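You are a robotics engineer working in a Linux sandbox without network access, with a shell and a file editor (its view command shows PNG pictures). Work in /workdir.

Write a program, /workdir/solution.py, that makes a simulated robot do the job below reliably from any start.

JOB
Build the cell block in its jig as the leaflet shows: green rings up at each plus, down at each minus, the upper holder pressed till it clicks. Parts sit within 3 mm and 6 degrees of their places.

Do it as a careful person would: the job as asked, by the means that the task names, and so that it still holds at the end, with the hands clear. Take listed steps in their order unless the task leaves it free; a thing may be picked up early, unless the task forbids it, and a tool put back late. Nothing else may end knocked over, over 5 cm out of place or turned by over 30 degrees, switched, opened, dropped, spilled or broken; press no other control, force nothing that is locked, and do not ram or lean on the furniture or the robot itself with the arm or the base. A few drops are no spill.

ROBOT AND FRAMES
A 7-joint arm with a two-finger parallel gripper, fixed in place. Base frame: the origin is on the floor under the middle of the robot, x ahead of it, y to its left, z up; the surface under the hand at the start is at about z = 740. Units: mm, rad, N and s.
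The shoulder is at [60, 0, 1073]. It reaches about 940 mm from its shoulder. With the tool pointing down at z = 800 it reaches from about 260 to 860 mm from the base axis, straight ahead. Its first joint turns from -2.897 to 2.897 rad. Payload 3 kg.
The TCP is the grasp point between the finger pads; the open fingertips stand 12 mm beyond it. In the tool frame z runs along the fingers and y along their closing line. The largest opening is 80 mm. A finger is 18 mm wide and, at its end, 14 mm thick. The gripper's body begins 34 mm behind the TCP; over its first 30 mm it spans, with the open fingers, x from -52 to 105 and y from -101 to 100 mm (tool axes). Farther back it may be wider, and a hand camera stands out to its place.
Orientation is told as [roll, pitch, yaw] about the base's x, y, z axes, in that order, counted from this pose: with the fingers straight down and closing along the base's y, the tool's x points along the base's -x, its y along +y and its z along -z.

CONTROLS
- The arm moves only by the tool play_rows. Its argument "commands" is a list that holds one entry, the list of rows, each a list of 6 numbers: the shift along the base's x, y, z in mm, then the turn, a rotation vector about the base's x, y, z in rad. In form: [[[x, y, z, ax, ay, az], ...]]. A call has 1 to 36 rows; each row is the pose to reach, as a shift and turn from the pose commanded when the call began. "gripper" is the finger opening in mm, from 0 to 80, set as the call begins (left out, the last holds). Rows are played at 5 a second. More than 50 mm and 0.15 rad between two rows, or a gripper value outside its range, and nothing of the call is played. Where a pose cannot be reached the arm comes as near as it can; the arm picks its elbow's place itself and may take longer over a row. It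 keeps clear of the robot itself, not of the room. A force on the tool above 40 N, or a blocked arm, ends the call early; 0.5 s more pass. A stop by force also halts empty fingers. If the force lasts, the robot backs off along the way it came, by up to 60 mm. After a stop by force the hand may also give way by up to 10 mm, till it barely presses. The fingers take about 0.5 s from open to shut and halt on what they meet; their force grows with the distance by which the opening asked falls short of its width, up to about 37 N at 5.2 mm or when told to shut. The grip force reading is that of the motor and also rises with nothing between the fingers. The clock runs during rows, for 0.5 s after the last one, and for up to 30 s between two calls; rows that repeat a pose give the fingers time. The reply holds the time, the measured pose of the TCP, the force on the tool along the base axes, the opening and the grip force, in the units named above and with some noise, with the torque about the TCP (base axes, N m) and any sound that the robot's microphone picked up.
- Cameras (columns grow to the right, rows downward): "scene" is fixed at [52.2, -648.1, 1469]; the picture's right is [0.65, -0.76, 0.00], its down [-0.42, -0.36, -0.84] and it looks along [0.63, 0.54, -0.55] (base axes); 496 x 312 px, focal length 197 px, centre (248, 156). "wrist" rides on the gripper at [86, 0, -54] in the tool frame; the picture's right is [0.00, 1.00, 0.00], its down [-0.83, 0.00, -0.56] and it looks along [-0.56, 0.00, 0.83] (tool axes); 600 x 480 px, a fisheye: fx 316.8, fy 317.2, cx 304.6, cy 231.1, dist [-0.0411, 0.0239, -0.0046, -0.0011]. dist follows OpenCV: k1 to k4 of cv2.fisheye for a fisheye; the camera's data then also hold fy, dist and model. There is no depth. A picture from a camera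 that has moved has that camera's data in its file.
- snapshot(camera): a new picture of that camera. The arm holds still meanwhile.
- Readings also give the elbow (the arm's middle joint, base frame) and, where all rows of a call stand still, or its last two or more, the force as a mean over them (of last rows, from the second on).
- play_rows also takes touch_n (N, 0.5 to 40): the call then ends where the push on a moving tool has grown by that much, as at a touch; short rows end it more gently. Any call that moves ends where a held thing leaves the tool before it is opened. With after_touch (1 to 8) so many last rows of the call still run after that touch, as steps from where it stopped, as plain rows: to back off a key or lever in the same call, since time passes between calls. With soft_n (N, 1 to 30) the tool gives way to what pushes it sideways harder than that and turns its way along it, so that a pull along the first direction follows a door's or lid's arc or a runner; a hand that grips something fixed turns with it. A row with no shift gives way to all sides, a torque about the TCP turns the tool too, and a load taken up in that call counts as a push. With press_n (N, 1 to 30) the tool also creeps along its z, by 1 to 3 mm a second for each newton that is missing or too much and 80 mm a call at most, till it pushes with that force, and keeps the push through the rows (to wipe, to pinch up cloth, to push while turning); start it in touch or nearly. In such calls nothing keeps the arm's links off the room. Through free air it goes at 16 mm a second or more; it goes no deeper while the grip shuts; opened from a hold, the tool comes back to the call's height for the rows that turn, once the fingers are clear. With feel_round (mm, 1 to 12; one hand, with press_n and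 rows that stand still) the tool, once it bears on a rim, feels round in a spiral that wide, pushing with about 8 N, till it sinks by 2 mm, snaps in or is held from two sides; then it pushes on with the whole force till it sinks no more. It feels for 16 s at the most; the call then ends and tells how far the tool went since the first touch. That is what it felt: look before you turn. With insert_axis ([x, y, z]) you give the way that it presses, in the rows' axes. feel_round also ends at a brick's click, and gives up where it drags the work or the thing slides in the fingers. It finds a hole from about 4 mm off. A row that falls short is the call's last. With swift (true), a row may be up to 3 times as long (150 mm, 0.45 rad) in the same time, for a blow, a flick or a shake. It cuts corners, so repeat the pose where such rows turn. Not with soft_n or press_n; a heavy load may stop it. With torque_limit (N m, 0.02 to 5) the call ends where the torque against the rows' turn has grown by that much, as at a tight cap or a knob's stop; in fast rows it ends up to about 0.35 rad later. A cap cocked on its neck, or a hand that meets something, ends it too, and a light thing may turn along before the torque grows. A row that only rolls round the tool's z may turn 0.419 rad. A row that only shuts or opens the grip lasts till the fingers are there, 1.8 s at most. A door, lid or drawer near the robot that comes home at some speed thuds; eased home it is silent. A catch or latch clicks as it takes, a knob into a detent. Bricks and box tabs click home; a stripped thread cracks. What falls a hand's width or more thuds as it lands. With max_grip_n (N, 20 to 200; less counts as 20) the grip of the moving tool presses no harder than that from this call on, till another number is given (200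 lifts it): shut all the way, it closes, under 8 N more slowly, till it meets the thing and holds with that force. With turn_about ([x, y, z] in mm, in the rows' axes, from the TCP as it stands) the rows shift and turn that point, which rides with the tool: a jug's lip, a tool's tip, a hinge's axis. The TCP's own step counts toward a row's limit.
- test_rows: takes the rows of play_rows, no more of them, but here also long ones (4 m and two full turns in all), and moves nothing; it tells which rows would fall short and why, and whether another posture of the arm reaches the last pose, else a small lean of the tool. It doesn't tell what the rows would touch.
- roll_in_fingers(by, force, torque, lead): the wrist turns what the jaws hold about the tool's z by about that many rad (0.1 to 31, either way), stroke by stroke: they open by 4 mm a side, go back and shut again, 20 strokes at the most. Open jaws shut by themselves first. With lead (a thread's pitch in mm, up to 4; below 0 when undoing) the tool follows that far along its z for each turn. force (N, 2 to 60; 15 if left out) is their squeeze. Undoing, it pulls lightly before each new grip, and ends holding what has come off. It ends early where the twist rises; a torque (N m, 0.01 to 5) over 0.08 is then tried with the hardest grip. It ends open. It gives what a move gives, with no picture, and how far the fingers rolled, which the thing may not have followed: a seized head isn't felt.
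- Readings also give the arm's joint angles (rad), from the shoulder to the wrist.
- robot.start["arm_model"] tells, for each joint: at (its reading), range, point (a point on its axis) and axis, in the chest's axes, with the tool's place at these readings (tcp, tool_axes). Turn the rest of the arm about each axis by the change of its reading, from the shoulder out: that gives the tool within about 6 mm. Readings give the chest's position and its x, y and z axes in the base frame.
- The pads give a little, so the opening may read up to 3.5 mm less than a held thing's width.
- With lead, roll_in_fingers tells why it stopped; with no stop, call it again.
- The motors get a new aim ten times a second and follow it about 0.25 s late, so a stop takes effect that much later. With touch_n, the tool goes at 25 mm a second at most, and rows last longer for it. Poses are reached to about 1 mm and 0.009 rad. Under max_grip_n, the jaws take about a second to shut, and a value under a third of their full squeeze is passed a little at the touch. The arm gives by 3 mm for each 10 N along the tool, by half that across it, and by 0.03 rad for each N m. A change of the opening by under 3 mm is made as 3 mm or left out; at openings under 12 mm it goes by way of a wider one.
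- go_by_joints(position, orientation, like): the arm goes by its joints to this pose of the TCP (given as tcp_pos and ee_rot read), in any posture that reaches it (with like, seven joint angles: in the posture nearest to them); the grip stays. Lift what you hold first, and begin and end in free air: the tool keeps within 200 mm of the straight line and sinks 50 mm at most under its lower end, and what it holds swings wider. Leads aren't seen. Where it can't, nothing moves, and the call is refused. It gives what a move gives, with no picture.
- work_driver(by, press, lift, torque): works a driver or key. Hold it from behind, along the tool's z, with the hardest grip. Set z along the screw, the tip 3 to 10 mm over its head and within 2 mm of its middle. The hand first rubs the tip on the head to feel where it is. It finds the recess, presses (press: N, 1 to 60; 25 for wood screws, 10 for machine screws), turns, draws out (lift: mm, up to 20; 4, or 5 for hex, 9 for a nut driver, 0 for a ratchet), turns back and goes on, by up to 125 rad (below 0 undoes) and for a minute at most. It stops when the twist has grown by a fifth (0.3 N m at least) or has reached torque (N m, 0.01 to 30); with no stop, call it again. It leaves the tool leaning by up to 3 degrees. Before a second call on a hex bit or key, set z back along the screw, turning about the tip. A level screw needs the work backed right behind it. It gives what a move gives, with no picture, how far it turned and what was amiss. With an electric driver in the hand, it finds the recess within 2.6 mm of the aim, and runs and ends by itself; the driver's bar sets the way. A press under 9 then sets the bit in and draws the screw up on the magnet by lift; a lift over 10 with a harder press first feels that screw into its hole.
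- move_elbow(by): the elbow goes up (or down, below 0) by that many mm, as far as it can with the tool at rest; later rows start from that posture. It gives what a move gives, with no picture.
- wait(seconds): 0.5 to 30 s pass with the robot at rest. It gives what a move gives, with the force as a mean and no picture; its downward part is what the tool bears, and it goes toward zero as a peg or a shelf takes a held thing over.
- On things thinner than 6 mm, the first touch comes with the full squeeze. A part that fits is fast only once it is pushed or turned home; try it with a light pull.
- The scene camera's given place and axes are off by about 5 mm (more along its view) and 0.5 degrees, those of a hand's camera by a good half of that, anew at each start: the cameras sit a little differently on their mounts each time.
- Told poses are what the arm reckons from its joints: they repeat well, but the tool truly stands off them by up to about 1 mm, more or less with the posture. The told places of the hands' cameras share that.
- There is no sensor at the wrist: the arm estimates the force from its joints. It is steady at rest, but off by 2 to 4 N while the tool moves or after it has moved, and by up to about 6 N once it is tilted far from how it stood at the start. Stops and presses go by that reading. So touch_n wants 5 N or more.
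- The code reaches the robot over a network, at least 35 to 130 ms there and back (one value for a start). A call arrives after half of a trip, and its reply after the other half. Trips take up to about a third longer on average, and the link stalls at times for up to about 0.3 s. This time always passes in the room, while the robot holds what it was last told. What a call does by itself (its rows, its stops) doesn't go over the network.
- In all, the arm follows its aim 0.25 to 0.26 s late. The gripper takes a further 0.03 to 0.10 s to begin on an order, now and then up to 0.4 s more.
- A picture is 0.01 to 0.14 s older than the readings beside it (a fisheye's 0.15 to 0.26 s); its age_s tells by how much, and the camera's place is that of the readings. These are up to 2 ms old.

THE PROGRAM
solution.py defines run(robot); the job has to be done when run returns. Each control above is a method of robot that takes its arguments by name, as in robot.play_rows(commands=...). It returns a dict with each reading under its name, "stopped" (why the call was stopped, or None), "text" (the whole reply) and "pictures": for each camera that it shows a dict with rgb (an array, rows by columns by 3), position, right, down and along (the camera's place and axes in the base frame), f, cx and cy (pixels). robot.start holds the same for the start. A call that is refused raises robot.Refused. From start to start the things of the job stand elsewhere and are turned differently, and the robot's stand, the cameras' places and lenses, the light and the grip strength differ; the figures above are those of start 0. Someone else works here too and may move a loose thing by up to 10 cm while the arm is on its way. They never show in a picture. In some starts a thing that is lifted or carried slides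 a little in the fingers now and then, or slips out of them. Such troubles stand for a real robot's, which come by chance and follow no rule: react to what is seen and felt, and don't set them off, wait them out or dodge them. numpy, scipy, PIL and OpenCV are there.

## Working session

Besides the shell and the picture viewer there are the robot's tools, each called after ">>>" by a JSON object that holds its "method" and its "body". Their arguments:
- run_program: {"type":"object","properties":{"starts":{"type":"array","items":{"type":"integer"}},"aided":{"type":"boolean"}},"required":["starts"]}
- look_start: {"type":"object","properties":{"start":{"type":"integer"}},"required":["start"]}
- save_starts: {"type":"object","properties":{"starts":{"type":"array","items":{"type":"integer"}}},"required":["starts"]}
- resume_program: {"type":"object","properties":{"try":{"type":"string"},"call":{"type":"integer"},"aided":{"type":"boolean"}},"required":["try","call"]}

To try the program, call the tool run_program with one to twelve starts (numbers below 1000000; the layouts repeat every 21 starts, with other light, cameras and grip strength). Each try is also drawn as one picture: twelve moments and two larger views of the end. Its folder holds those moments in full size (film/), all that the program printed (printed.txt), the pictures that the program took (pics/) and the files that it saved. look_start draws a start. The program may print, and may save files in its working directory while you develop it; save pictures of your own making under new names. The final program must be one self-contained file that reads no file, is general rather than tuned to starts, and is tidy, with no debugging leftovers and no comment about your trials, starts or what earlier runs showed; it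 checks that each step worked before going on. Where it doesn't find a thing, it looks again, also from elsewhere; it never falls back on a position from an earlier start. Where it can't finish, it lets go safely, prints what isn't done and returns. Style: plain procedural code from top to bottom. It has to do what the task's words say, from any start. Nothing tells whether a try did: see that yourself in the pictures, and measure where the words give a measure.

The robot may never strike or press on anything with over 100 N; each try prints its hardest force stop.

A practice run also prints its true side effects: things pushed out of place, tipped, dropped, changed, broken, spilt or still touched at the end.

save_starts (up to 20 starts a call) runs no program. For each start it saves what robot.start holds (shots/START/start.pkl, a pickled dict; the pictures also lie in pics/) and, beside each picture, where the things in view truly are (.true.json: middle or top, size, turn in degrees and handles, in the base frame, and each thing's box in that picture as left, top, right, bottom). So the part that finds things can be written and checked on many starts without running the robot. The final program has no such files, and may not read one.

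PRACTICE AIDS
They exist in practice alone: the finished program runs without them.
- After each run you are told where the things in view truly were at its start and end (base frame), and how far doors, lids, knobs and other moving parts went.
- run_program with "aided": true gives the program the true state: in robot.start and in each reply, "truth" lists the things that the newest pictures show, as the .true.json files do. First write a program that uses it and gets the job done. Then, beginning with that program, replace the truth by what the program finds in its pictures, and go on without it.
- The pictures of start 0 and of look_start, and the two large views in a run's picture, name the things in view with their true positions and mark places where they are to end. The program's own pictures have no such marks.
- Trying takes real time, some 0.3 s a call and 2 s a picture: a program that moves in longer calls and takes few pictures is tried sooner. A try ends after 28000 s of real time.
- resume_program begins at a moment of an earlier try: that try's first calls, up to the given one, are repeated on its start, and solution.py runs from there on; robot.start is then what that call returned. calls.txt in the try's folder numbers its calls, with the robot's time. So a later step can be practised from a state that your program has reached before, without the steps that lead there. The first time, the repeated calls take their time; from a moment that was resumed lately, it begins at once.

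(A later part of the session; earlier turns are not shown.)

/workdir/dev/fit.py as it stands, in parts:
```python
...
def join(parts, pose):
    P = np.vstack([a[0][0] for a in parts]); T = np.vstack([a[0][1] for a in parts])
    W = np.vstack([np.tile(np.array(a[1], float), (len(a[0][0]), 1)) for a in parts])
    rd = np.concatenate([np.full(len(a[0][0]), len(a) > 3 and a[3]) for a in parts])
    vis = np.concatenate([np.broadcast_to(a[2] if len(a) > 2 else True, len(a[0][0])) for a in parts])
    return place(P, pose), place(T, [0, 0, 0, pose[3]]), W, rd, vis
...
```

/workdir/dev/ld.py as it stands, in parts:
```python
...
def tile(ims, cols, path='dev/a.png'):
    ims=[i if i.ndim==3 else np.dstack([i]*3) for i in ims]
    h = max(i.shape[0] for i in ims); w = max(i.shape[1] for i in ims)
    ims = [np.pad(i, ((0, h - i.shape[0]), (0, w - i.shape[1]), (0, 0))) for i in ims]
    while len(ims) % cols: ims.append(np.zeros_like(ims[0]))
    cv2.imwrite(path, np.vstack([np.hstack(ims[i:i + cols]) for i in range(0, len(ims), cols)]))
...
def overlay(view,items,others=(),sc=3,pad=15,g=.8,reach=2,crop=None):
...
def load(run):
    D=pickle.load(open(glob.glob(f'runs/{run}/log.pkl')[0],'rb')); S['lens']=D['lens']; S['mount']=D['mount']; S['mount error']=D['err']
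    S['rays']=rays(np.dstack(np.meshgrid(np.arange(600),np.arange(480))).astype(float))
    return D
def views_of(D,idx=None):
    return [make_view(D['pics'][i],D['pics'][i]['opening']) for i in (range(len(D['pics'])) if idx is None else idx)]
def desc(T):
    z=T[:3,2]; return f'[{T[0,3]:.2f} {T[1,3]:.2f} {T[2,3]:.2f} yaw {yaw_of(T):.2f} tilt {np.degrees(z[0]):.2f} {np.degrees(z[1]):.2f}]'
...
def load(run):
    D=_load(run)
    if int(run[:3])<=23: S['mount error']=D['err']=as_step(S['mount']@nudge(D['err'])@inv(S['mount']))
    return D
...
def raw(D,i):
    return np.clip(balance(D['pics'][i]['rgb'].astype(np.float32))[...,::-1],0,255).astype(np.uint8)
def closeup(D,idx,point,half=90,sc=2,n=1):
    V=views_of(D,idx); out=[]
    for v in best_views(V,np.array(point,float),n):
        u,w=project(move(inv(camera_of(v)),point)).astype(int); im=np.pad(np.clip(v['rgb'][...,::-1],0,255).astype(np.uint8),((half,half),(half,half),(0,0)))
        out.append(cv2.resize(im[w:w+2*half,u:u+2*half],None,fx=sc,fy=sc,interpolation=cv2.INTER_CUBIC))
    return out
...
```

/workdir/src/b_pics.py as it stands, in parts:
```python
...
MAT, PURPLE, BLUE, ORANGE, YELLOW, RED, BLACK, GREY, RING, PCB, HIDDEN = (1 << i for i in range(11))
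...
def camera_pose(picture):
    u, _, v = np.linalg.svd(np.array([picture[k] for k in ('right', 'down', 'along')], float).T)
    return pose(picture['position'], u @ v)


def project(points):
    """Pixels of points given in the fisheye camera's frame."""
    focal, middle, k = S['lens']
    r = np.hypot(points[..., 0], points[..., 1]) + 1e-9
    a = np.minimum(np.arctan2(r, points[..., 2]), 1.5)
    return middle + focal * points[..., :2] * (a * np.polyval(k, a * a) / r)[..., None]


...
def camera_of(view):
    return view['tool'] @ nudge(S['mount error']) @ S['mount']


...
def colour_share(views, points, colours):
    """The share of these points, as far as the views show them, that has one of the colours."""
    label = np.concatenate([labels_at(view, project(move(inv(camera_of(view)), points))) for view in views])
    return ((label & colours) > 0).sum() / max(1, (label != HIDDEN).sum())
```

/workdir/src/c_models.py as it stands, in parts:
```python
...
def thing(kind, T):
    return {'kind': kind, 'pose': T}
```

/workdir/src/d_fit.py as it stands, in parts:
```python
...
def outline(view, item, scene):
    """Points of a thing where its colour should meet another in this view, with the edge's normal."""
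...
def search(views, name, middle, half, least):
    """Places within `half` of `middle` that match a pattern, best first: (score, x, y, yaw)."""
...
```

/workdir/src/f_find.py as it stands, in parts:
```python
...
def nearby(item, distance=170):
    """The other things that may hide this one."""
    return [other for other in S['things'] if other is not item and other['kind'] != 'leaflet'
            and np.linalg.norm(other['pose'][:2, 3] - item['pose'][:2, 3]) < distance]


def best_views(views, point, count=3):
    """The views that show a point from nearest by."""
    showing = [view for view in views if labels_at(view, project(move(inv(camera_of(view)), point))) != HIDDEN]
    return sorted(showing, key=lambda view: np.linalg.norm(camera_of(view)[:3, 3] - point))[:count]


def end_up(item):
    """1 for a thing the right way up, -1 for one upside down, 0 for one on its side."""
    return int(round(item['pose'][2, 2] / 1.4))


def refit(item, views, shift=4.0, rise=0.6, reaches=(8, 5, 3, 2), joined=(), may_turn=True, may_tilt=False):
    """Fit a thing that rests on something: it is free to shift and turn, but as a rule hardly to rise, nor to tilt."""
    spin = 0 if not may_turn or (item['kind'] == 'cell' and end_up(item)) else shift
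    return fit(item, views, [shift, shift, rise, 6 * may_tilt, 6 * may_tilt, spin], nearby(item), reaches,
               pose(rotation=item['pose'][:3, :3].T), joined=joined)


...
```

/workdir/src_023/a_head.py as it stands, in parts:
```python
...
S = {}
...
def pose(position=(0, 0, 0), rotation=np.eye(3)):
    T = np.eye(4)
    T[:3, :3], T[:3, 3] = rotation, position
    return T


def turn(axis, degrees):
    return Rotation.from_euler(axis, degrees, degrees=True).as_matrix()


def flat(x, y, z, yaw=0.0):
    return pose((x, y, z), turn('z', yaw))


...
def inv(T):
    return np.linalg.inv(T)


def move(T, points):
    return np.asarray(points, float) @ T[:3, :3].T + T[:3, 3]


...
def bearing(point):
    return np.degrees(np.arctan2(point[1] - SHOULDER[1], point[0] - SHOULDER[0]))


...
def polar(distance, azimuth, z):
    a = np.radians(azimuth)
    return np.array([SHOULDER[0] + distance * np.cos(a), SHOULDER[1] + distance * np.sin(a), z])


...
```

View /workdir/dev/a.png

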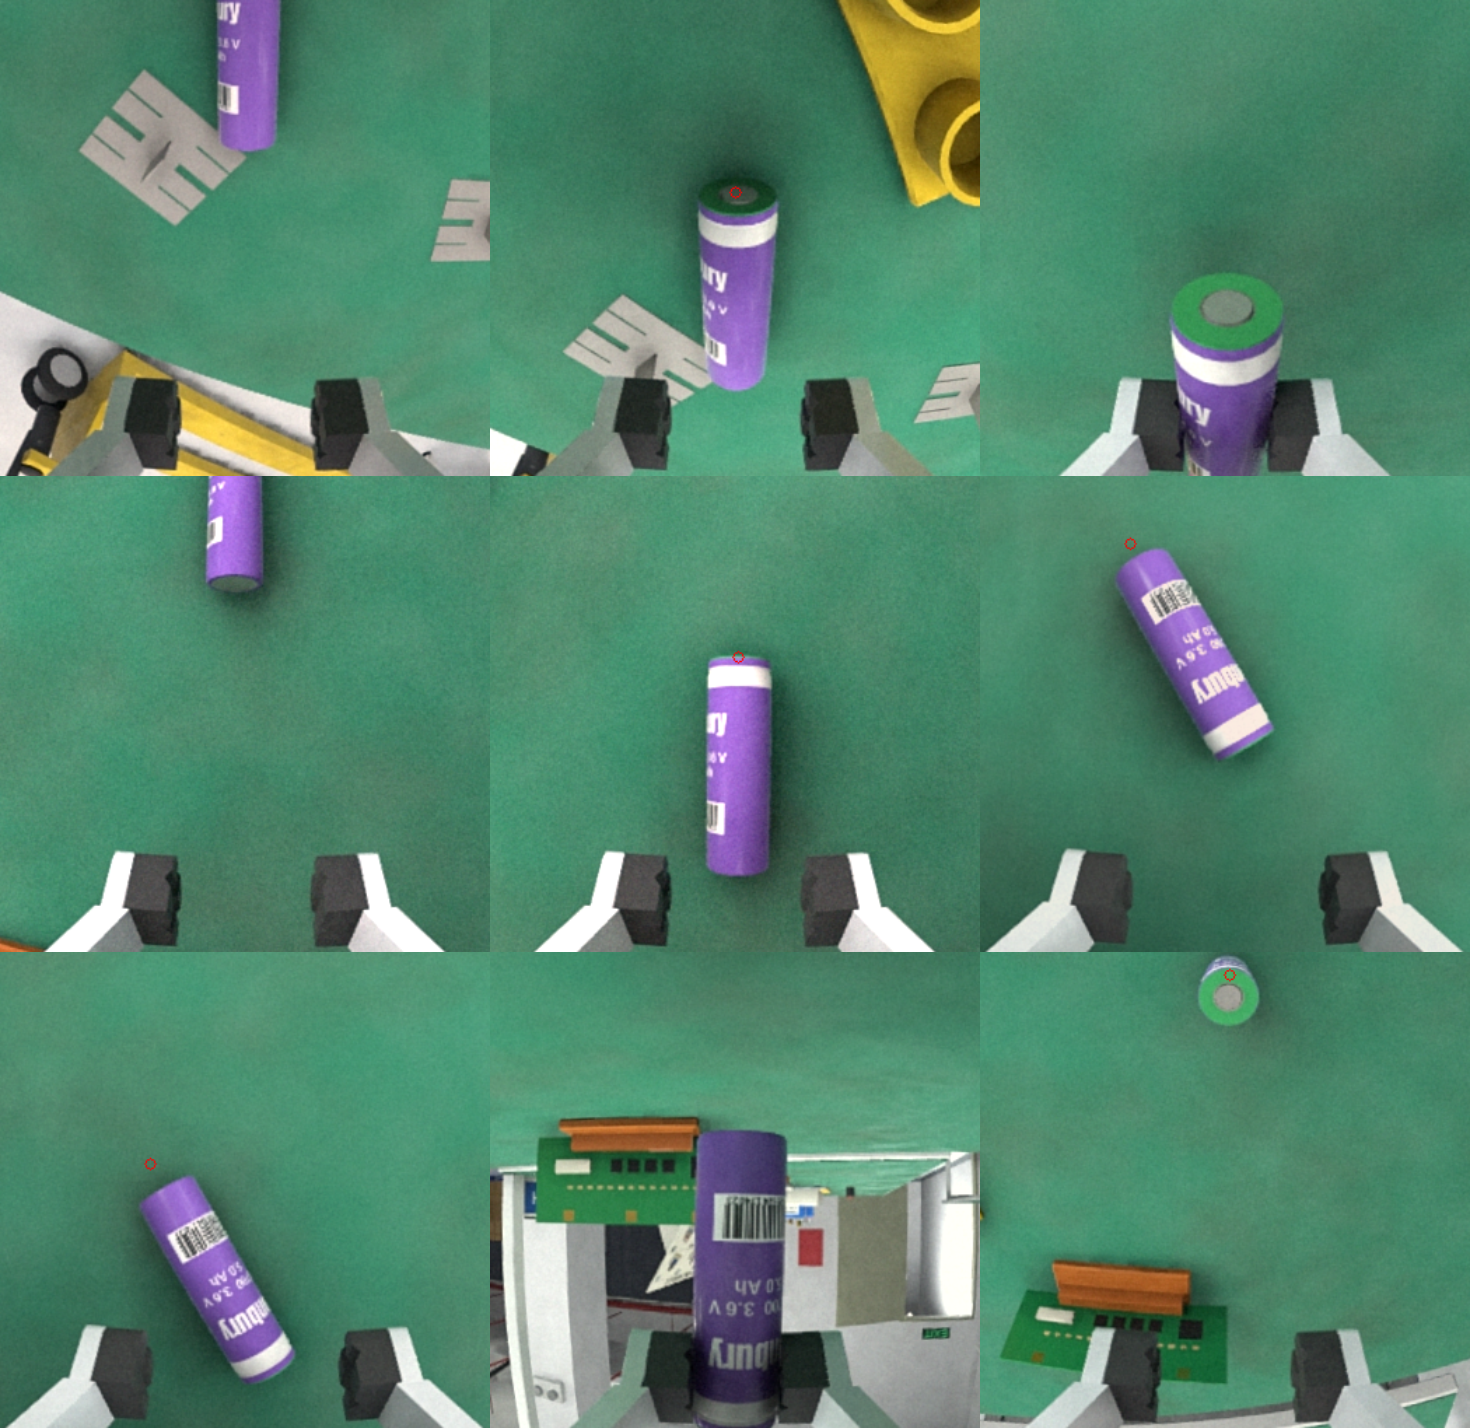

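```bash
cd /workdir && for s in 25 29 37; do echo "=== $s"; grep -v '^chest' runs/026_start$s/full.txt | grep -A28 'FORCED\|slipped' | grep -v 'CHECKPOINT\|settled\|base \|placed\| down ' | cut -c1-170 | tail -62; done
```

```text
=== 25
[280 p85] STEP plus cell in the near row, column 1
[280 p85] PART cell [693.77 416.13 781.47] [135.   0.   0.] [ 0. -0. 27.]
[282 p86] locate cell [1.38 0.02 0.8 ] 0.64
[284 p87] locate cell [ 0.78 -1.12  0.4 ] 0.96
[284 p87] locate cell [-0.91  1.01 -1.45] 0.78
[287 p87] pick cell [ 0.09 -0.45 -0.38 -0.23 -0.11  0.01] width 20.9 28.1
[290 p88] grip [-0.23  0.05 -0.04 -0.75 -0.38  0.04] [0.69, 0.62, 0.56, 0.56, 0.22, 0.28, 0.28, 0.56, 0.56, 0.56, 0.56]
[301 p89] STEP plus cell in the near row, column 3
[301 p89] nearer cell [686.83 -16.38 750.96] [145.84  -7.86 -11.59] [  0.   0. -15.] [407.04 439.51 750.5 ]
[303 p90] locate cell [ 0.24 -0.46 -0.56] 0.57
[305 p91] propped cell [673.55 -12.20 751.66 yaw -83.97 tilt -54.04 18.92] 0.4666666666666667 0.9032258064516129
[305 p91] locate cell [-13.51   4.64   1.25] 0.9
[305 p91] locate cell [-0.01  0.02 -0.08] 0.82
[312 p91] pick cell [-0.43 -0.23 -0.78  0.16  0.27  0.02] width 20.1 28.0
[315 p92] grip [ 0.14 -0.08  1.1  -0.32  0.11  0.93] [0.54, 0.48, 0.42, 0.42, 0.22, 0.22, 0.08, 0.42, 0.42, 0.42, 0.42]
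[322 p92] landed [-0.15  0.55  1.04 -0.02  0.57 -0.24] [0.0, -2.1, 3.5]
[324 p92] nearer cell [407.04 439.51 750.5 ] [ 90. -37.   0.] [0. 0. 0.] [407.04 439.51 775.  ]
[326 p93] locate cell [ 2.54 -0.75 -0.98] 0.49
[328 p94] locate cell [-0.21  0.73 -0.06] 0.91
[328 p94] locate cell [ 0.07 -0.21  0.8 ] 0.64
[331 p94] pick cell [-0.27  0.33  0.16 -0.12  0.19 -0.22] width 20.1 27.8
[333 p94] FORCED DROP cell [409.  465.9 919.5]
[334 p94] >> None {'heard': 'thud'} [407.5, 457.4, 919.7]
plus cell in the near row, column 3: the cell was dropped on purpose
[355 p103] propped cell [607.74 458.88 754.63 yaw -12.85 tilt -51.21 -25.14] 0.34065934065934067 0.6218181818181818
[355 p103] STEP plus cell in the near row, column 3
[355 p103] nearer cell [358.68 435.61 751.98] [182.26   1.46 -36.97] [0. 0. 0.] [380.56 507.19 775.  ]
[358 p104] locate cell [-0.23 -0.16 -0.52] 0.42
[360 p105] locate cell [ 0.15  0.39 -1.63] 0.83
[360 p105] locate cell [ 0.25 -0.12  0.8 ] 0.6
[365 p105] pick cell [-0.1  -0.57 -0.63 -0.08  0.07 -0.12] width 20.1 28.2
[369 p106] grip [-0.62 -0.17  0.07 -0.57 -0.33  0.94] [0.72, 0.66, 0.6, 0.26, 0.34, 0.25, 0.25, 0.58, 0.58, 0.59, 0.6]
[372 p106] landed [-0.55 -0.01 -0.27  0.32 -0.13 -0.04] [0.0, 3.1, 5.3]
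[374 p106] PART cell [380.56 507.19 775.  ] [90.  0.  0.] [-0.  0. 27.]
[376 p107] locate cell [ 1.29 -0.61 -0.43] 0.82
[378 p108] locate cell [0.12 0.04 0.57] 0.84
[378 p108] locate cell [-0.06 -0.11  0.12] 0.84
[381 p108] pick cell [-0.2  -0.19  0.37  0.17  0.29 -0.01] width 20.5 27.9
[383 p108] FORCED DROP cell [382.2 506.2 920.1]
[384 p108] >> None {'heard': 'thud'} [437.5, 409.0, 919.9]
plus cell in the near row, column 3: the cell was dropped on purpose
[405 p117] propped cell [607.86 459.22 754.75 yaw 91.47 tilt -50.94 -25.54] 0.5103448275862069 0.7122302158273381
[405 p117] STEP plus cell in the near row, column 3
[405 p117] nearer cell [376.01 468.97 750.39] [ 80.25 -36.47   6.27] [0. 0. 0.] [380.56 507.19 775.  ]
[407 p118] locate cell [ 0.34 -1.61 -1.26] 0.29
plus cell in the near row, column 3: the cell is not where it was
[428 p127] STEP plus cell in the near row, column 3
[428 p127] nearer cell [375.61 468.48 751.72] [ 80.87 -36.53   5.87] [0. 0. 0.] [407.04 439.51 775.  ]
[430 p128] locate cell [ 0.81 -0.31 -1.06] 0.31
plus cell in the near row, column 3: the cell is not where it was
[451 p137] propped cell [608.13 458.73 754.95 yaw 48.28 tilt -51.20 -25.12] 0.35144927536231885 0.6911764705882353
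[451 p137] STEP plus cell in the near row, column 3
[451 p137] nearer cell [375.74 468.87 751.41] [ 80.83 -36.53   5.9 ] [0. 0. 0.] [380.56 507.19 775.  ]
[453 p138] locate cell [ 0.49 -0.77 -0.81] 0.29
plus cell in the near row, column 3: the cell is not where it was
[474 p147] propped cell [607.83 458.84 754.49 yaw -43.10 tilt -51.06 -25.28] 0.5172413793103449 0.7335766423357665
[474 p147] STEP plus cell in the near row, column 3
[474 p147] nearer cell [376.3  469.49 749.86] [ 80.29 -36.47   6.24] [0. 0. 0.] [380.56 507.19 775.  ]
[476 p148] locate cell [ 0.07 -2.69 -1.23] 0.32
plus cell in the near row, column 3: the cell is not where it was
[497 p157] STEP plus cell in the near row, column 3
[497 p157] nearer cell [375.69 469.3  751.39] [ 81.09 -36.55   5.73] [0. 0. 0.] [380.56 507.19 775.  ]
=== 29
[268 p60] FORCED DROP cell [607.1 338.8 919.6]
[269 p60] >> None {'heard': 'thud'} [587.2, 174.8, 919.4]
minus cell in the near row, column 4: the cell was dropped on purpose
[290 p69] STEP minus cell in the near row, column 4
[290 p69] PART cell [ 674.04 -186.27  783.41] [15.  0. -0.] [ -0.    0.  -38.5]
[292 p70] locate cell [ 0.29 -1.43 -0.78] 0.77
[294 p71] locate cell [-0.64 -0.55 -1.41] 0.7
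[294 p71] locate cell [ 0.99  0.32 -1.27] 0.78
[298 p71] pick cell [-0.07 -0.19  0.25  0.11  0.29  0.1 ] width 19.9 46.3
[301 p72] grip [-0.07 -0.04 -0.26 -0.8   0.12 -0.1 ] [0.84, 0.78, 0.72, 0.72, 0.52, 0.32, 0.3, 0.38, 0.35, 0.28, 0.63]
[310 p73] grip [-0.19  0.    0.14 -0.1  -0.63 -0.07] [0.86, 0.78, 0.72, 0.72, 0.29, 0.28, 0.31, 0.34, 0.34, 0.35, 0.09]
[321 p74] STEP minus cell in the near row, column 6
[321 p74] nearer cell [516.97 264.28 750.49] [206.83  16.7  -33.02] [ -0.   0. -30.] [400.24 444.79 775.  ]
[323 p75] locate cell [ 0.21 -0.32 -1.59] 0.85
[325 p76] locate cell [-0.15  0.05 -0.41] 0.91
[325 p76] locate cell [ 0.08 -0.03  0.14] 0.88
[328 p76] pick cell [ 0.25  0.4   0.77 -0.06  0.07  0.31] width 19.9 45.9
[332 p77] grip [ 5.82 -0.12  2.3   0.07 -3.23  0.13] [0.26, 0.25, 0.21, 0.67, 0.69, 0.29, 0.31, 0.32, 0.32, 0.46, 0.53]
[337 p77] landed [-0.04  0.11  0.45  0.04 -0.09 -0.14] [-1.8, -1.6, 6.8]
[339 p77] PART cell [400.24 444.79 775.  ] [90.  0.  0.] [ -0.    0.  -38.5]
--
[348 p79] FORCED DROP cell [419.8 401.  920.2]
[349 p79] >> None {'heard': 'thud'} [445.4, 341.6, 920.0]
minus cell in the near row, column 6: the cell was dropped on purpose
[370 p88] STEP minus cell in the near row, column 6
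[370 p88] nearer cell [484.22 434.77 752.31] [211.34  19.25 -31.6 ] [0. 0. 0.] [400.24 444.79 775.  ]
[373 p89] locate cell [ 1.35  0.77 -1.09] 0.5
[375 p90] propped cell [483.72 435.31 747.82 yaw 123.88 tilt 49.47 28.90] 0.524390243902439 0.6774193548387096
[375 p90] locate cell [-1.85 -0.23 -3.4 ] 0.68
[375 p90] locate cell [ 0.66 -0.23  1.1 ] 0.45
[378 p90] pick cell [ 0.73  0.3  -0.14 -0.02  0.15 -0.22] width 19.9 45.8
[382 p91] grip [ 1.01 -0.02  0.27 -0.3   0.26  0.51] [0.43, 0.37, 0.31, 0.32, 0.13, 0.08, 0.12, 0.09, 0.31, 0.31, 0.31]
[385 p91] landed [ 1.77 -0.07  1.59  0.21  0.33 -0.02] [-2.4, -1.2, 0.1]
[387 p91] PART cell [400.24 444.79 775.  ] [90.  0.  0.] [ -0.    0.  -38.5]
[389 p92] locate cell [0. 0. 0.] 0.0
minus cell in the near row, column 6: the cell is not where it was
[410 p101] STEP minus cell in the near row, column 6
minus cell in the near row, column 6: no cell was found
[431 p110] STEP minus cell in the near row, column 6
minus cell in the near row, column 6: no cell was found
[452 p119] STEP minus cell in the near row, column 6
minus cell in the near row, column 6: no cell was found
[473 p128] STEP minus cell in the near row, column 6
minus cell in the near row, column 6: no cell was found
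=== 37
[277 p75] locate cell [ 2.58  0.67 -1.3 ] 0.66
[279 p76] locate cell [-0.29  0.44 -0.57] 0.96
[279 p76] locate cell [ 0.15 -0.24  0.77] 0.74
[282 p76] pick cell [0.07 0.67 0.46 0.09 0.01 0.04] width 20.0 42.6
[284 p76] FORCED DROP cell [452.6 436.5 919.7]
[285 p76] >> None {'heard': 'thud'} [450.7, 429.3, 919.1]
plus cell in the near row, column 5: the cell was dropped on purpose
[306 p85] STEP plus cell in the near row, column 5
[306 p85] nearer cell [442.97 413.69 751.52] [ 78.47 -36.25   7.4 ] [0. 0. 0.] [443.6  407.98 775.  ]
[308 p86] locate cell [ 2.75  2.31 -2.32] 0.61
[310 p87] locate cell [-0.59  0.51 -0.43] 0.96
[310 p87] locate cell [ 0.32 -0.24  0.68] 0.69
[314 p87] pick cell [ 0.4  -0.04  0.78 -0.01  0.19 -0.13] width 19.8 41.6
[317 p88] grip [ 0.65  0.29  0.47  0.32  0.3  -0.57] [0.88, 0.84, 0.78, 0.78, 0.35, 0.36, 0.22, 0.78, 0.78, 0.78, 0.78]
[324 p88] landed [-0.7  -0.6  -0.22 -0.06  0.11  0.18] [-3.0, -1.3, 1.8]
[326 p88] PART cell [443.6  407.98 775.  ] [75.  0.  0.] [ 0. -0. 27.]
[328 p89] locate cell [-0.54 -0.39 -0.37] 0.82
[330 p90] locate cell [0.19 0.19 0.32] 0.94
[330 p90] locate cell [-0.11 -0.26  0.32] 0.89
[333 p90] pick cell [ 0.32 -0.04 -0.02 -0.11  0.   -0.11] width 21.0 42.3
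[336 p91] grip [ 0.28  0.17  0.36 -0.11 -0.03  0.14] [0.71, 0.66, 0.6, 0.61, 0.22, 0.16, 0.18, 0.6, 0.6, 0.6, 0.59]
[347 p92] STEP minus cell in the far row, column 2
[347 p92] PART cell [724.52 432.02 781.51] [60.  0. -0.] [  0.  -0. -27.]
[349 p93] locate cell [ 0.99 -0.24 -0.67] 0.81
[351 p94] locate cell [-0.08 -0.53  0.  ] 0.84
[351 p94] locate cell [ 0.42  0.79 -0.85] 0.85
[355 p94] pick cell [ 0.14 -0.02 -0.01  0.   -0.17  0.01] width 21.0 42.3
--
[379 p98] FORCED DROP cell [717.8 331.4 920.1]
[380 p98] >> None {'heard': 'thud'} [654.0, 256.3, 919.4]
minus cell in the far row, column 4: the cell was dropped on purpose
[401 p107] STEP minus cell in the far row, column 4
[401 p107] PART cell [684.92 379.72 782.54] [60.  0. -0.] [ -0.  -0. -27.]
[403 p108] locate cell [ 1.28 -0.18 -0.04] 0.76
[405 p109] locate cell [-0.62 -0.12 -1.  ] 0.86
[405 p109] locate cell [ 0.48  0.55 -0.75] 0.8
[408 p109] pick cell [-0.1   0.47 -0.45  0.23 -0.   -0.22] width 21.0 41.8
[411 p110] grip [ 0.19  0.14  0.17  0.14  0.12 -0.05] [0.66, 0.65, 0.59, 0.56, 0.34, 0.18, 0.15, 0.35, 0.35, 0.55, 0.25]
[422 p111] STEP minus cell in the far row, column 6
[422 p111] PART cell [ 710.13 -262.12  781.7 ] [15.  0. -0.] [ -0.   0. -27.]
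[424 p112] locate cell [ 0.38 -0.68 -0.07] 0.77
[426 p113] locate cell [-0.24  0.26 -0.51] 0.64
[426 p113] locate cell [ 0.37 -0.02 -0.36] 0.7
[429 p113] pick cell [-0.1  -0.27  0.26 -0.29  0.   -0.13] width 20.5 42.0
[431 p113] FORCED DROP cell [ 686.7 -239.4  919.4]
[432 p113] >> None {'heard': 'thud'} [662.4, -151.2, 920.0]
minus cell in the far row, column 6: the cell was dropped on purpose
[453 p122] STEP minus cell in the far row, column 6
[453 p122] PART cell [ 686.03 -238.51  781.47] [30.  0.  0.] [  0.  -0. -27.]
[455 p123] locate cell [ 0.24 -0.33 -0.01] 0.7
[457 p124] locate cell [ 0.09 -0.04 -0.59] 0.65
[457 p124] locate cell [ 0.02  0.05 -0.04] 0.68
[461 p124] pick cell [-0.37 -0.4  -0.26  0.11 -0.   -0.08] width 21.0 42.3
[464 p125] grip [ 1.52  0.09 -1.39 -0.16 -0.86  0.09] [0.58, 0.62, 0.56, 0.56, 0.26, 0.15, 0.16, 0.29, 0.22, 0.55, 0.19]
[475 p126] STEP minus cell in the near row, column 2
[475 p126] PART cell [ 664.31 -263.8   780.53] [-0.  0.  0.] [ -0.    0.  -38.5]
[477 p127] locate cell [ 0.11 -0.58  0.51] 0.81
[479 p128] locate cell [-0.09 -0.04 -0.39] 0.72
[479 p128] locate cell [ 0.17  0.02 -0.17] 0.77
[482 p128] pick cell [-0.1  -0.5  -0.72 -0.17  0.34  0.12] width 20.0 42.4
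[485 p129] grip [-0.08  0.14 -0.7  -0.24 -0.04 -0.01] [0.6, 0.55, 0.47, 0.45, 0.3, 0.16, 0.16, 0.15, 0.26, 0.17, 0.48]
[496 p130] STEP minus cell in the near row, column 4
```

```bash
cd /workdir && cat > dev/t41.py <<'E'
exec(open('dev/ld.py').read())
ims=[]
for run,idx in (('026_start25',(93,104,118,128)),('026_start29',(75,89,90,91))):
  D=load(run)
  for i in idx:
    V=views_of(D,[i])[0]
    cells=[t for t in D['pics'][i]['things'] if t['kind']=='cell' and 'placed' not in t and end_up(t)==0]
    im=raw(D,i)
    for c in cells:
        p=project(move(inv(camera_of(V)),move(c['pose'],(0,0,35)))).astype(int); cv2.circle(im,tuple(int(x) for x in p),4,(0,0,255),1)
        P,px,n,col=outline(V,c,[c])
        for q in px: cv2.circle(im,tuple(int(x) for x in q),1,(0,255,255),-1)
    ims.append(im[0:400,100:500])
tile(ims,4)
E
python dev/t41.py; grep -v '^chest' runs/026_start37/full.txt | tail -40 | cut -c1-170
```

```text
[594 p159] locate cell [-0.73 -1.49  1.19] 0.65
[594 p159] locate cell [0.14 0.01 0.42] 0.53
[597 p159] pick cell [ 0.55  0.73  0.01  0.16 -0.22  0.17] width 20.0 42.4
minus cell in the near row, column 6: there is no way to put the cell down
[602 p160] grip [ 1.93  0.12  0.78 -0.54  2.23  0.68] [0.46, 0.51, 0.45, 0.4, 0.24, 0.18, 0.41, 0.23, 0.45, 0.45, 0.43]
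[606 p160] landed [0.15 0.02 0.11 0.04 0.23 0.03] [-1.6, 1.8, 4.9]
[627 p169] CHECKPOINT stock
[627 p169] STEP minus cell in the near row, column 6
[627 p169] nearer cell [444.18 415.76 751.12] [240.16  32.09 -18.41] [ -0.   0. -15.] [443.6  407.98 775.  ]
[630 p170] locate cell [ 1.45  0.73 -1.31] 0.97
[632 p171] locate cell [-0.2  -0.42 -0.74] 1.0
[632 p171] locate cell [0.14 0.18 0.82] 0.89
[635 p171] pick cell [ 0.01  0.07 -0.71  0.16 -0.27  0.02] width 20.0 42.6
minus cell in the near row, column 6: there is no way to put the cell down
[640 p172] grip [-0.41  0.14 -1.05 -0.68 -0.09  0.83] [0.91, 0.86, 0.8, 0.74, 0.62, 0.59, 0.42, 0.79, 0.8, 0.8, 0.8]
[647 p172] landed [-0.79  0.15 -0.07 -0.14  0.37 -0.05] [0.5, 1.1, 5.1]
[668 p181] CHECKPOINT stock
[668 p181] STEP minus cell in the near row, column 6
[668 p181] nearer cell [444.58 418.98 751.44] [240.52  32.21 -18.21] [ -0.   0. -15.] [443.6  407.98 775.  ]
[671 p182] locate cell [ 1.64  0.09 -2.65] 0.52
[673 p183] locate cell [-0.37 -1.62  0.86] 0.66
[673 p183] locate cell [-0.09  0.1   0.44] 0.53
[676 p183] pick cell [ 0.5   0.01  0.15  0.07  0.07 -0.24] width 20.0 41.6
[680 p184] grip [ 0.15  0.27 -0.76 -0.56  0.11  0.47] [0.52, 0.46, 0.4, 0.41, 0.09, 0.09, 0.08, 0.14, 0.4, 0.4, 0.4]
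[683 p184] landed [ 1.63 -0.19  1.28  0.01  0.04  0.12] [-4.5, -1.5, -0.2]
[685 p184] PART cell [443.6  407.98 775.  ] [75. -0.  0.] [  0.    0.  -38.5]
[687 p185] locate cell [-1.   -0.56  0.06] 0.3
minus cell in the near row, column 6: the cell is not where it was
[708 p194] CHECKPOINT stock
[708 p194] STEP minus cell in the near row, column 6
minus cell in the near row, column 6: no cell was found
[729 p203] CHECKPOINT stock
[729 p203] STEP minus cell in the near row, column 6
minus cell in the near row, column 6: no cell was found
[750 p212] CHECKPOINT stock
[750 p212] STEP minus cell in the near row, column 6
minus cell in the near row, column 6: no cell was found
[771 p221] CHECKPOINT stock
Stopped: gave up on the minus cell in the near row, column 6. Not done: minus cell in the near row, column 6; board; upper holder; nickel plate 1; nickel plate 2; nickel 
[774 p221] END 1530.5
```

View /workdir/dev/a.png

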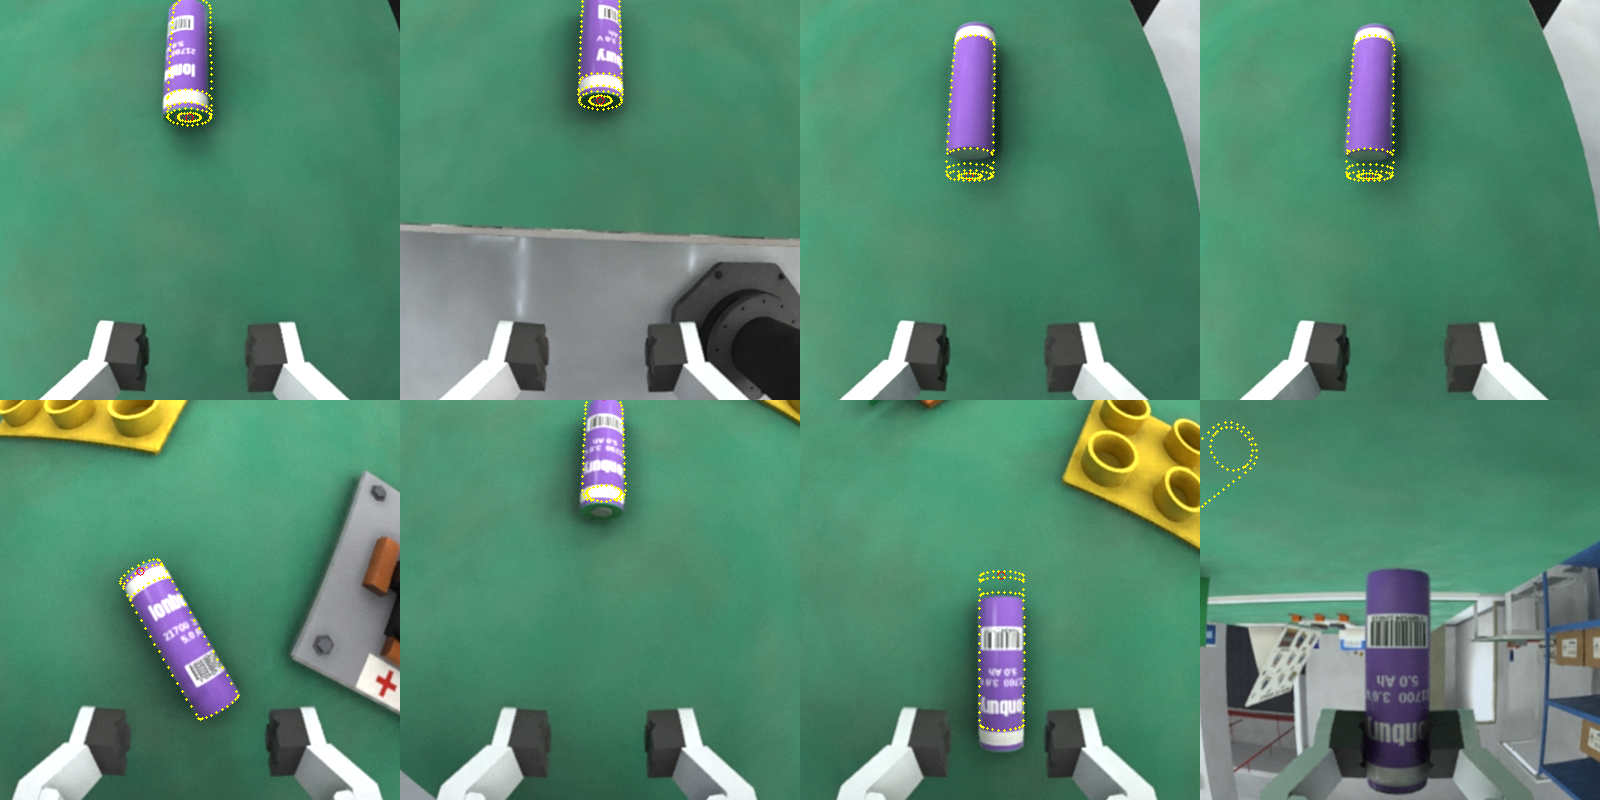

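```bash
cd /workdir && cat > dev/t42.py <<'E'
exec(open('dev/ld.py').read())
import re
def surveys(run):
    L=open(f'runs/{run}/full.txt').read().split('\n')
    return [int(re.match(r'\[\d+ p(\d+)',l).group(1)) for l in L if 'CHECKPOINT stock' in l]
def survey_idx(D,p):
    # the last nine pictures at height 1020 up to p
    idx=[i for i in range(max(0,p-14),p+1) if abs((camera_pose(D['pics'][i])@inv(S['mount']))[2,3]-1020)<4]
    return idx[-9:]
if __name__=='__main__':
  for run in sys.argv[1:]:
    D=load(run)
    for p in surveys(run)[:7]:
        idx=survey_idx(D,p); V=views_of(D,idx)
        S['things']=D['pics'][min(p+1,len(D['pics'])-1)]['things']; S['jig']=S['things'][0]
        allt=S['things']; S['things']=[t for t in allt if not(t['kind']=='cell' and end_up(t)==0)]
        for sc,x,y,yaw in search(V,'lying cell',polar(600,bearing(S['jig']['pose'][:3,3])-8,0),640,0.45)[:3]:
            show=best_views(V,np.array([x,y,750.]))
            out=[]
            for a in (0,180):
                T=flat(x,y,750.5,yaw+a)@pose((4.85,0,0),turn('y',90))
                T2,sh=refit(thing('cell',T),show)
                band=T2[:3,3]+28.6*T2[:3,2]+np.array([(0,0,10.3)])+np.outer([-2,0,2],T2[:3,2])
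                out.append(f'{sh:.2f} band {colour_share(show,band,GREY):.2f} d {np.linalg.norm((T2-T)[:2,3]):.1f} z {T2[2,3]:.1f}')
            print(run,p,f'{sc:.2f} {x:.0f} {y:.0f} {yaw}',' | '.join(out))
E
(python dev/t42.py 026_start25 026_start27 > dev/o1.txt &  python dev/t42.py 026_start29 026_start37 > dev/o2.txt; wait); cat dev/o1.txt dev/o2.txt
```

```text
026_start25 55 0.72 677 -15 162.0 0.63 band 1.00 d 1.6 z 751.2 | 0.47 band 0.00 d 1.4 z 751.3
026_start25 66 0.80 613 463 24.0 0.53 band 0.00 d 2.4 z 754.4 | 0.54 band 1.00 d 3.0 z 753.6
026_start25 66 0.73 679 -15 162.0 0.82 band 0.00 d 2.8 z 750.3 | 0.41 band 0.00 d 2.6 z 750.3
026_start25 85 0.83 613 463 30.0 0.56 band 0.00 d 3.1 z 754.7 | 0.58 band 0.89 d 2.9 z 753.8
026_start25 85 0.72 681 -17 162.0 0.81 band 0.00 d 6.0 z 751.1 | 0.43 band 0.00 d 5.7 z 751.1
026_start25 103 0.81 615 463 30.0 0.61 band 0.00 d 4.1 z 754.1 | 0.51 band 1.00 d 4.6 z 752.6
026_start25 103 0.72 363 437 0.0 0.53 band 0.00 d 1.4 z 752.2 | 0.74 band 1.00 d 1.6 z 752.0
026_start25 117 0.83 375 467 78.0 0.58 band 0.00 d 3.0 z 750.4 | 0.59 band 1.00 d 4.0 z 750.8
026_start25 117 0.79 613 463 24.0 0.48 band 0.00 d 2.7 z 754.4 | 0.51 band 1.00 d 3.2 z 753.7
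026_start27 84 0.79 688 -377 120.0 0.59 band 1.00 d 2.6 z 751.0 | 0.57 band 0.11 d 2.9 z 751.1
026_start27 98 0.70 486 369 72.0 0.53 band 0.00 d 4.5 z 751.6 | 0.59 band 1.00 d 4.7 z 750.9
026_start29 69 0.79 516 266 54.0 0.66 band 1.00 d 5.8 z 750.5 | 0.37 band 0.67 d 6.4 z 750.4
026_start29 88 0.61 484 436 30.0 0.47 band 0.00 d 5.4 z 752.3 | 0.46 band 1.00 d 5.2 z 752.0
026_start37 44 0.93 564 -154 174.0 0.35 band 0.00 d 5.1 z 751.0 | 0.57 band 1.00 d 4.8 z 750.9
026_start37 71 0.92 560 -154 174.0 0.35 band 0.00 d 4.3 z 750.6 | 0.55 band 1.00 d 4.1 z 750.5
026_start37 85 0.87 444 416 78.0 0.86 band 1.00 d 7.0 z 751.5 | 0.33 band 0.00 d 2.1 z 751.5
026_start37 107 0.88 762 166 138.0 0.44 band 0.00 d 3.7 z 750.5 | 0.67 band 1.00 d 3.7 z 750.3
026_start37 122 0.87 762 168 138.0 0.41 band 0.00 d 2.4 z 749.0 | 0.68 band 1.00 d 2.2 z 749.2
026_start37 146 0.84 440 418 72.0 0.55 band 0.00 d 4.4 z 751.2 | 0.62 band 1.00 d 6.0 z 751.2
026_start37 146 0.46 596 86 60.0 0.00 band 0.89 d 0.0 z 750.5 | 0.00 band 0.00 d 0.0 z 750.5
```

```bash
cd /workdir && cat > dev/t43.py <<'E'
__name__='x'
exec(open('dev/t42.py').read())
ims=[]
for run,p,x,y,yaw in (('026_start25',85,681,-17,162),('026_start25',117,375,467,258),('026_start29',88,484,436,210),('026_start27',98,486,369,252)):
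    D=load(run); idx=survey_idx(D,p); V=views_of(D,idx)
    S['things']=[t for t in D['pics'][p+1]['things'] if not(t['kind']=='cell' and end_up(t)==0)]
    show=best_views(V,np.array([x,y,750.]))
    T=flat(x,y,750.5,yaw)@pose((4.85,0,0),turn('y',90))
    T2,sh=refit(thing('cell',T),show)
    for v in show: ims.append(overlay(v,[thing('cell',T2)],nearby(thing('cell',T2)),sc=4))
tile(ims,3)
E
python dev/t43.py
```

```text
(no output)
```

View /workdir/dev/a.png

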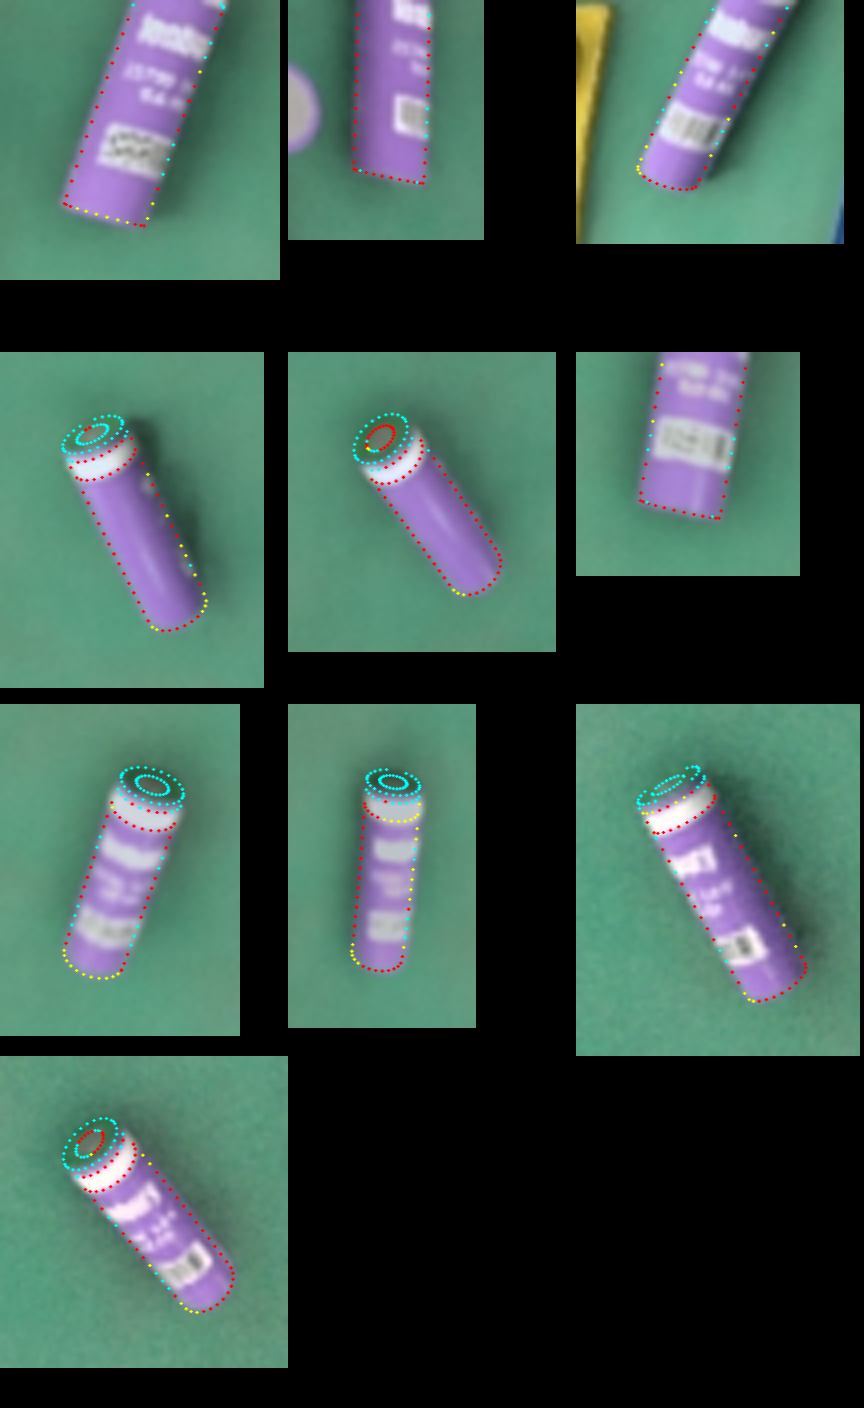

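```bash
cd /workdir && cat > dev/t44.py <<'E'
__name__='x'
exec(open('dev/t42.py').read())
D=load('026_start25'); ims=[]
for p in (55,66,85):
    print(p,[(t['kind'],desc(t['pose'])) for t in D['pics'][p+1]['things'] if np.linalg.norm(t['pose'][:2,3]-(700,-20))<80])
    ims+=closeup(D,survey_idx(D,p),np.array([681,-17,750.]),70,3,3)
tile(ims,3)
E
python dev/t44.py
```

```text
55 [('cell', '[675.41 -89.20 782.00 yaw 0.00 tilt 0.00 -0.00]'), ('cell', '[672.41 -11.70 751.22 yaw 161.19 tilt -54.24 18.47]')]
66 [('cell', '[675.61 -88.95 781.52 yaw 0.00 tilt 0.00 -0.00]'), ('cell', '[672.74 -11.37 750.33 yaw 160.75 tilt -54.09 18.89]')]
85 [('cell', '[675.48 -89.02 781.72 yaw 0.00 tilt 0.00 -0.00]'), ('cell', '[686.83 -16.38 750.96 yaw 160.84 tilt -54.12 18.80]')]
```

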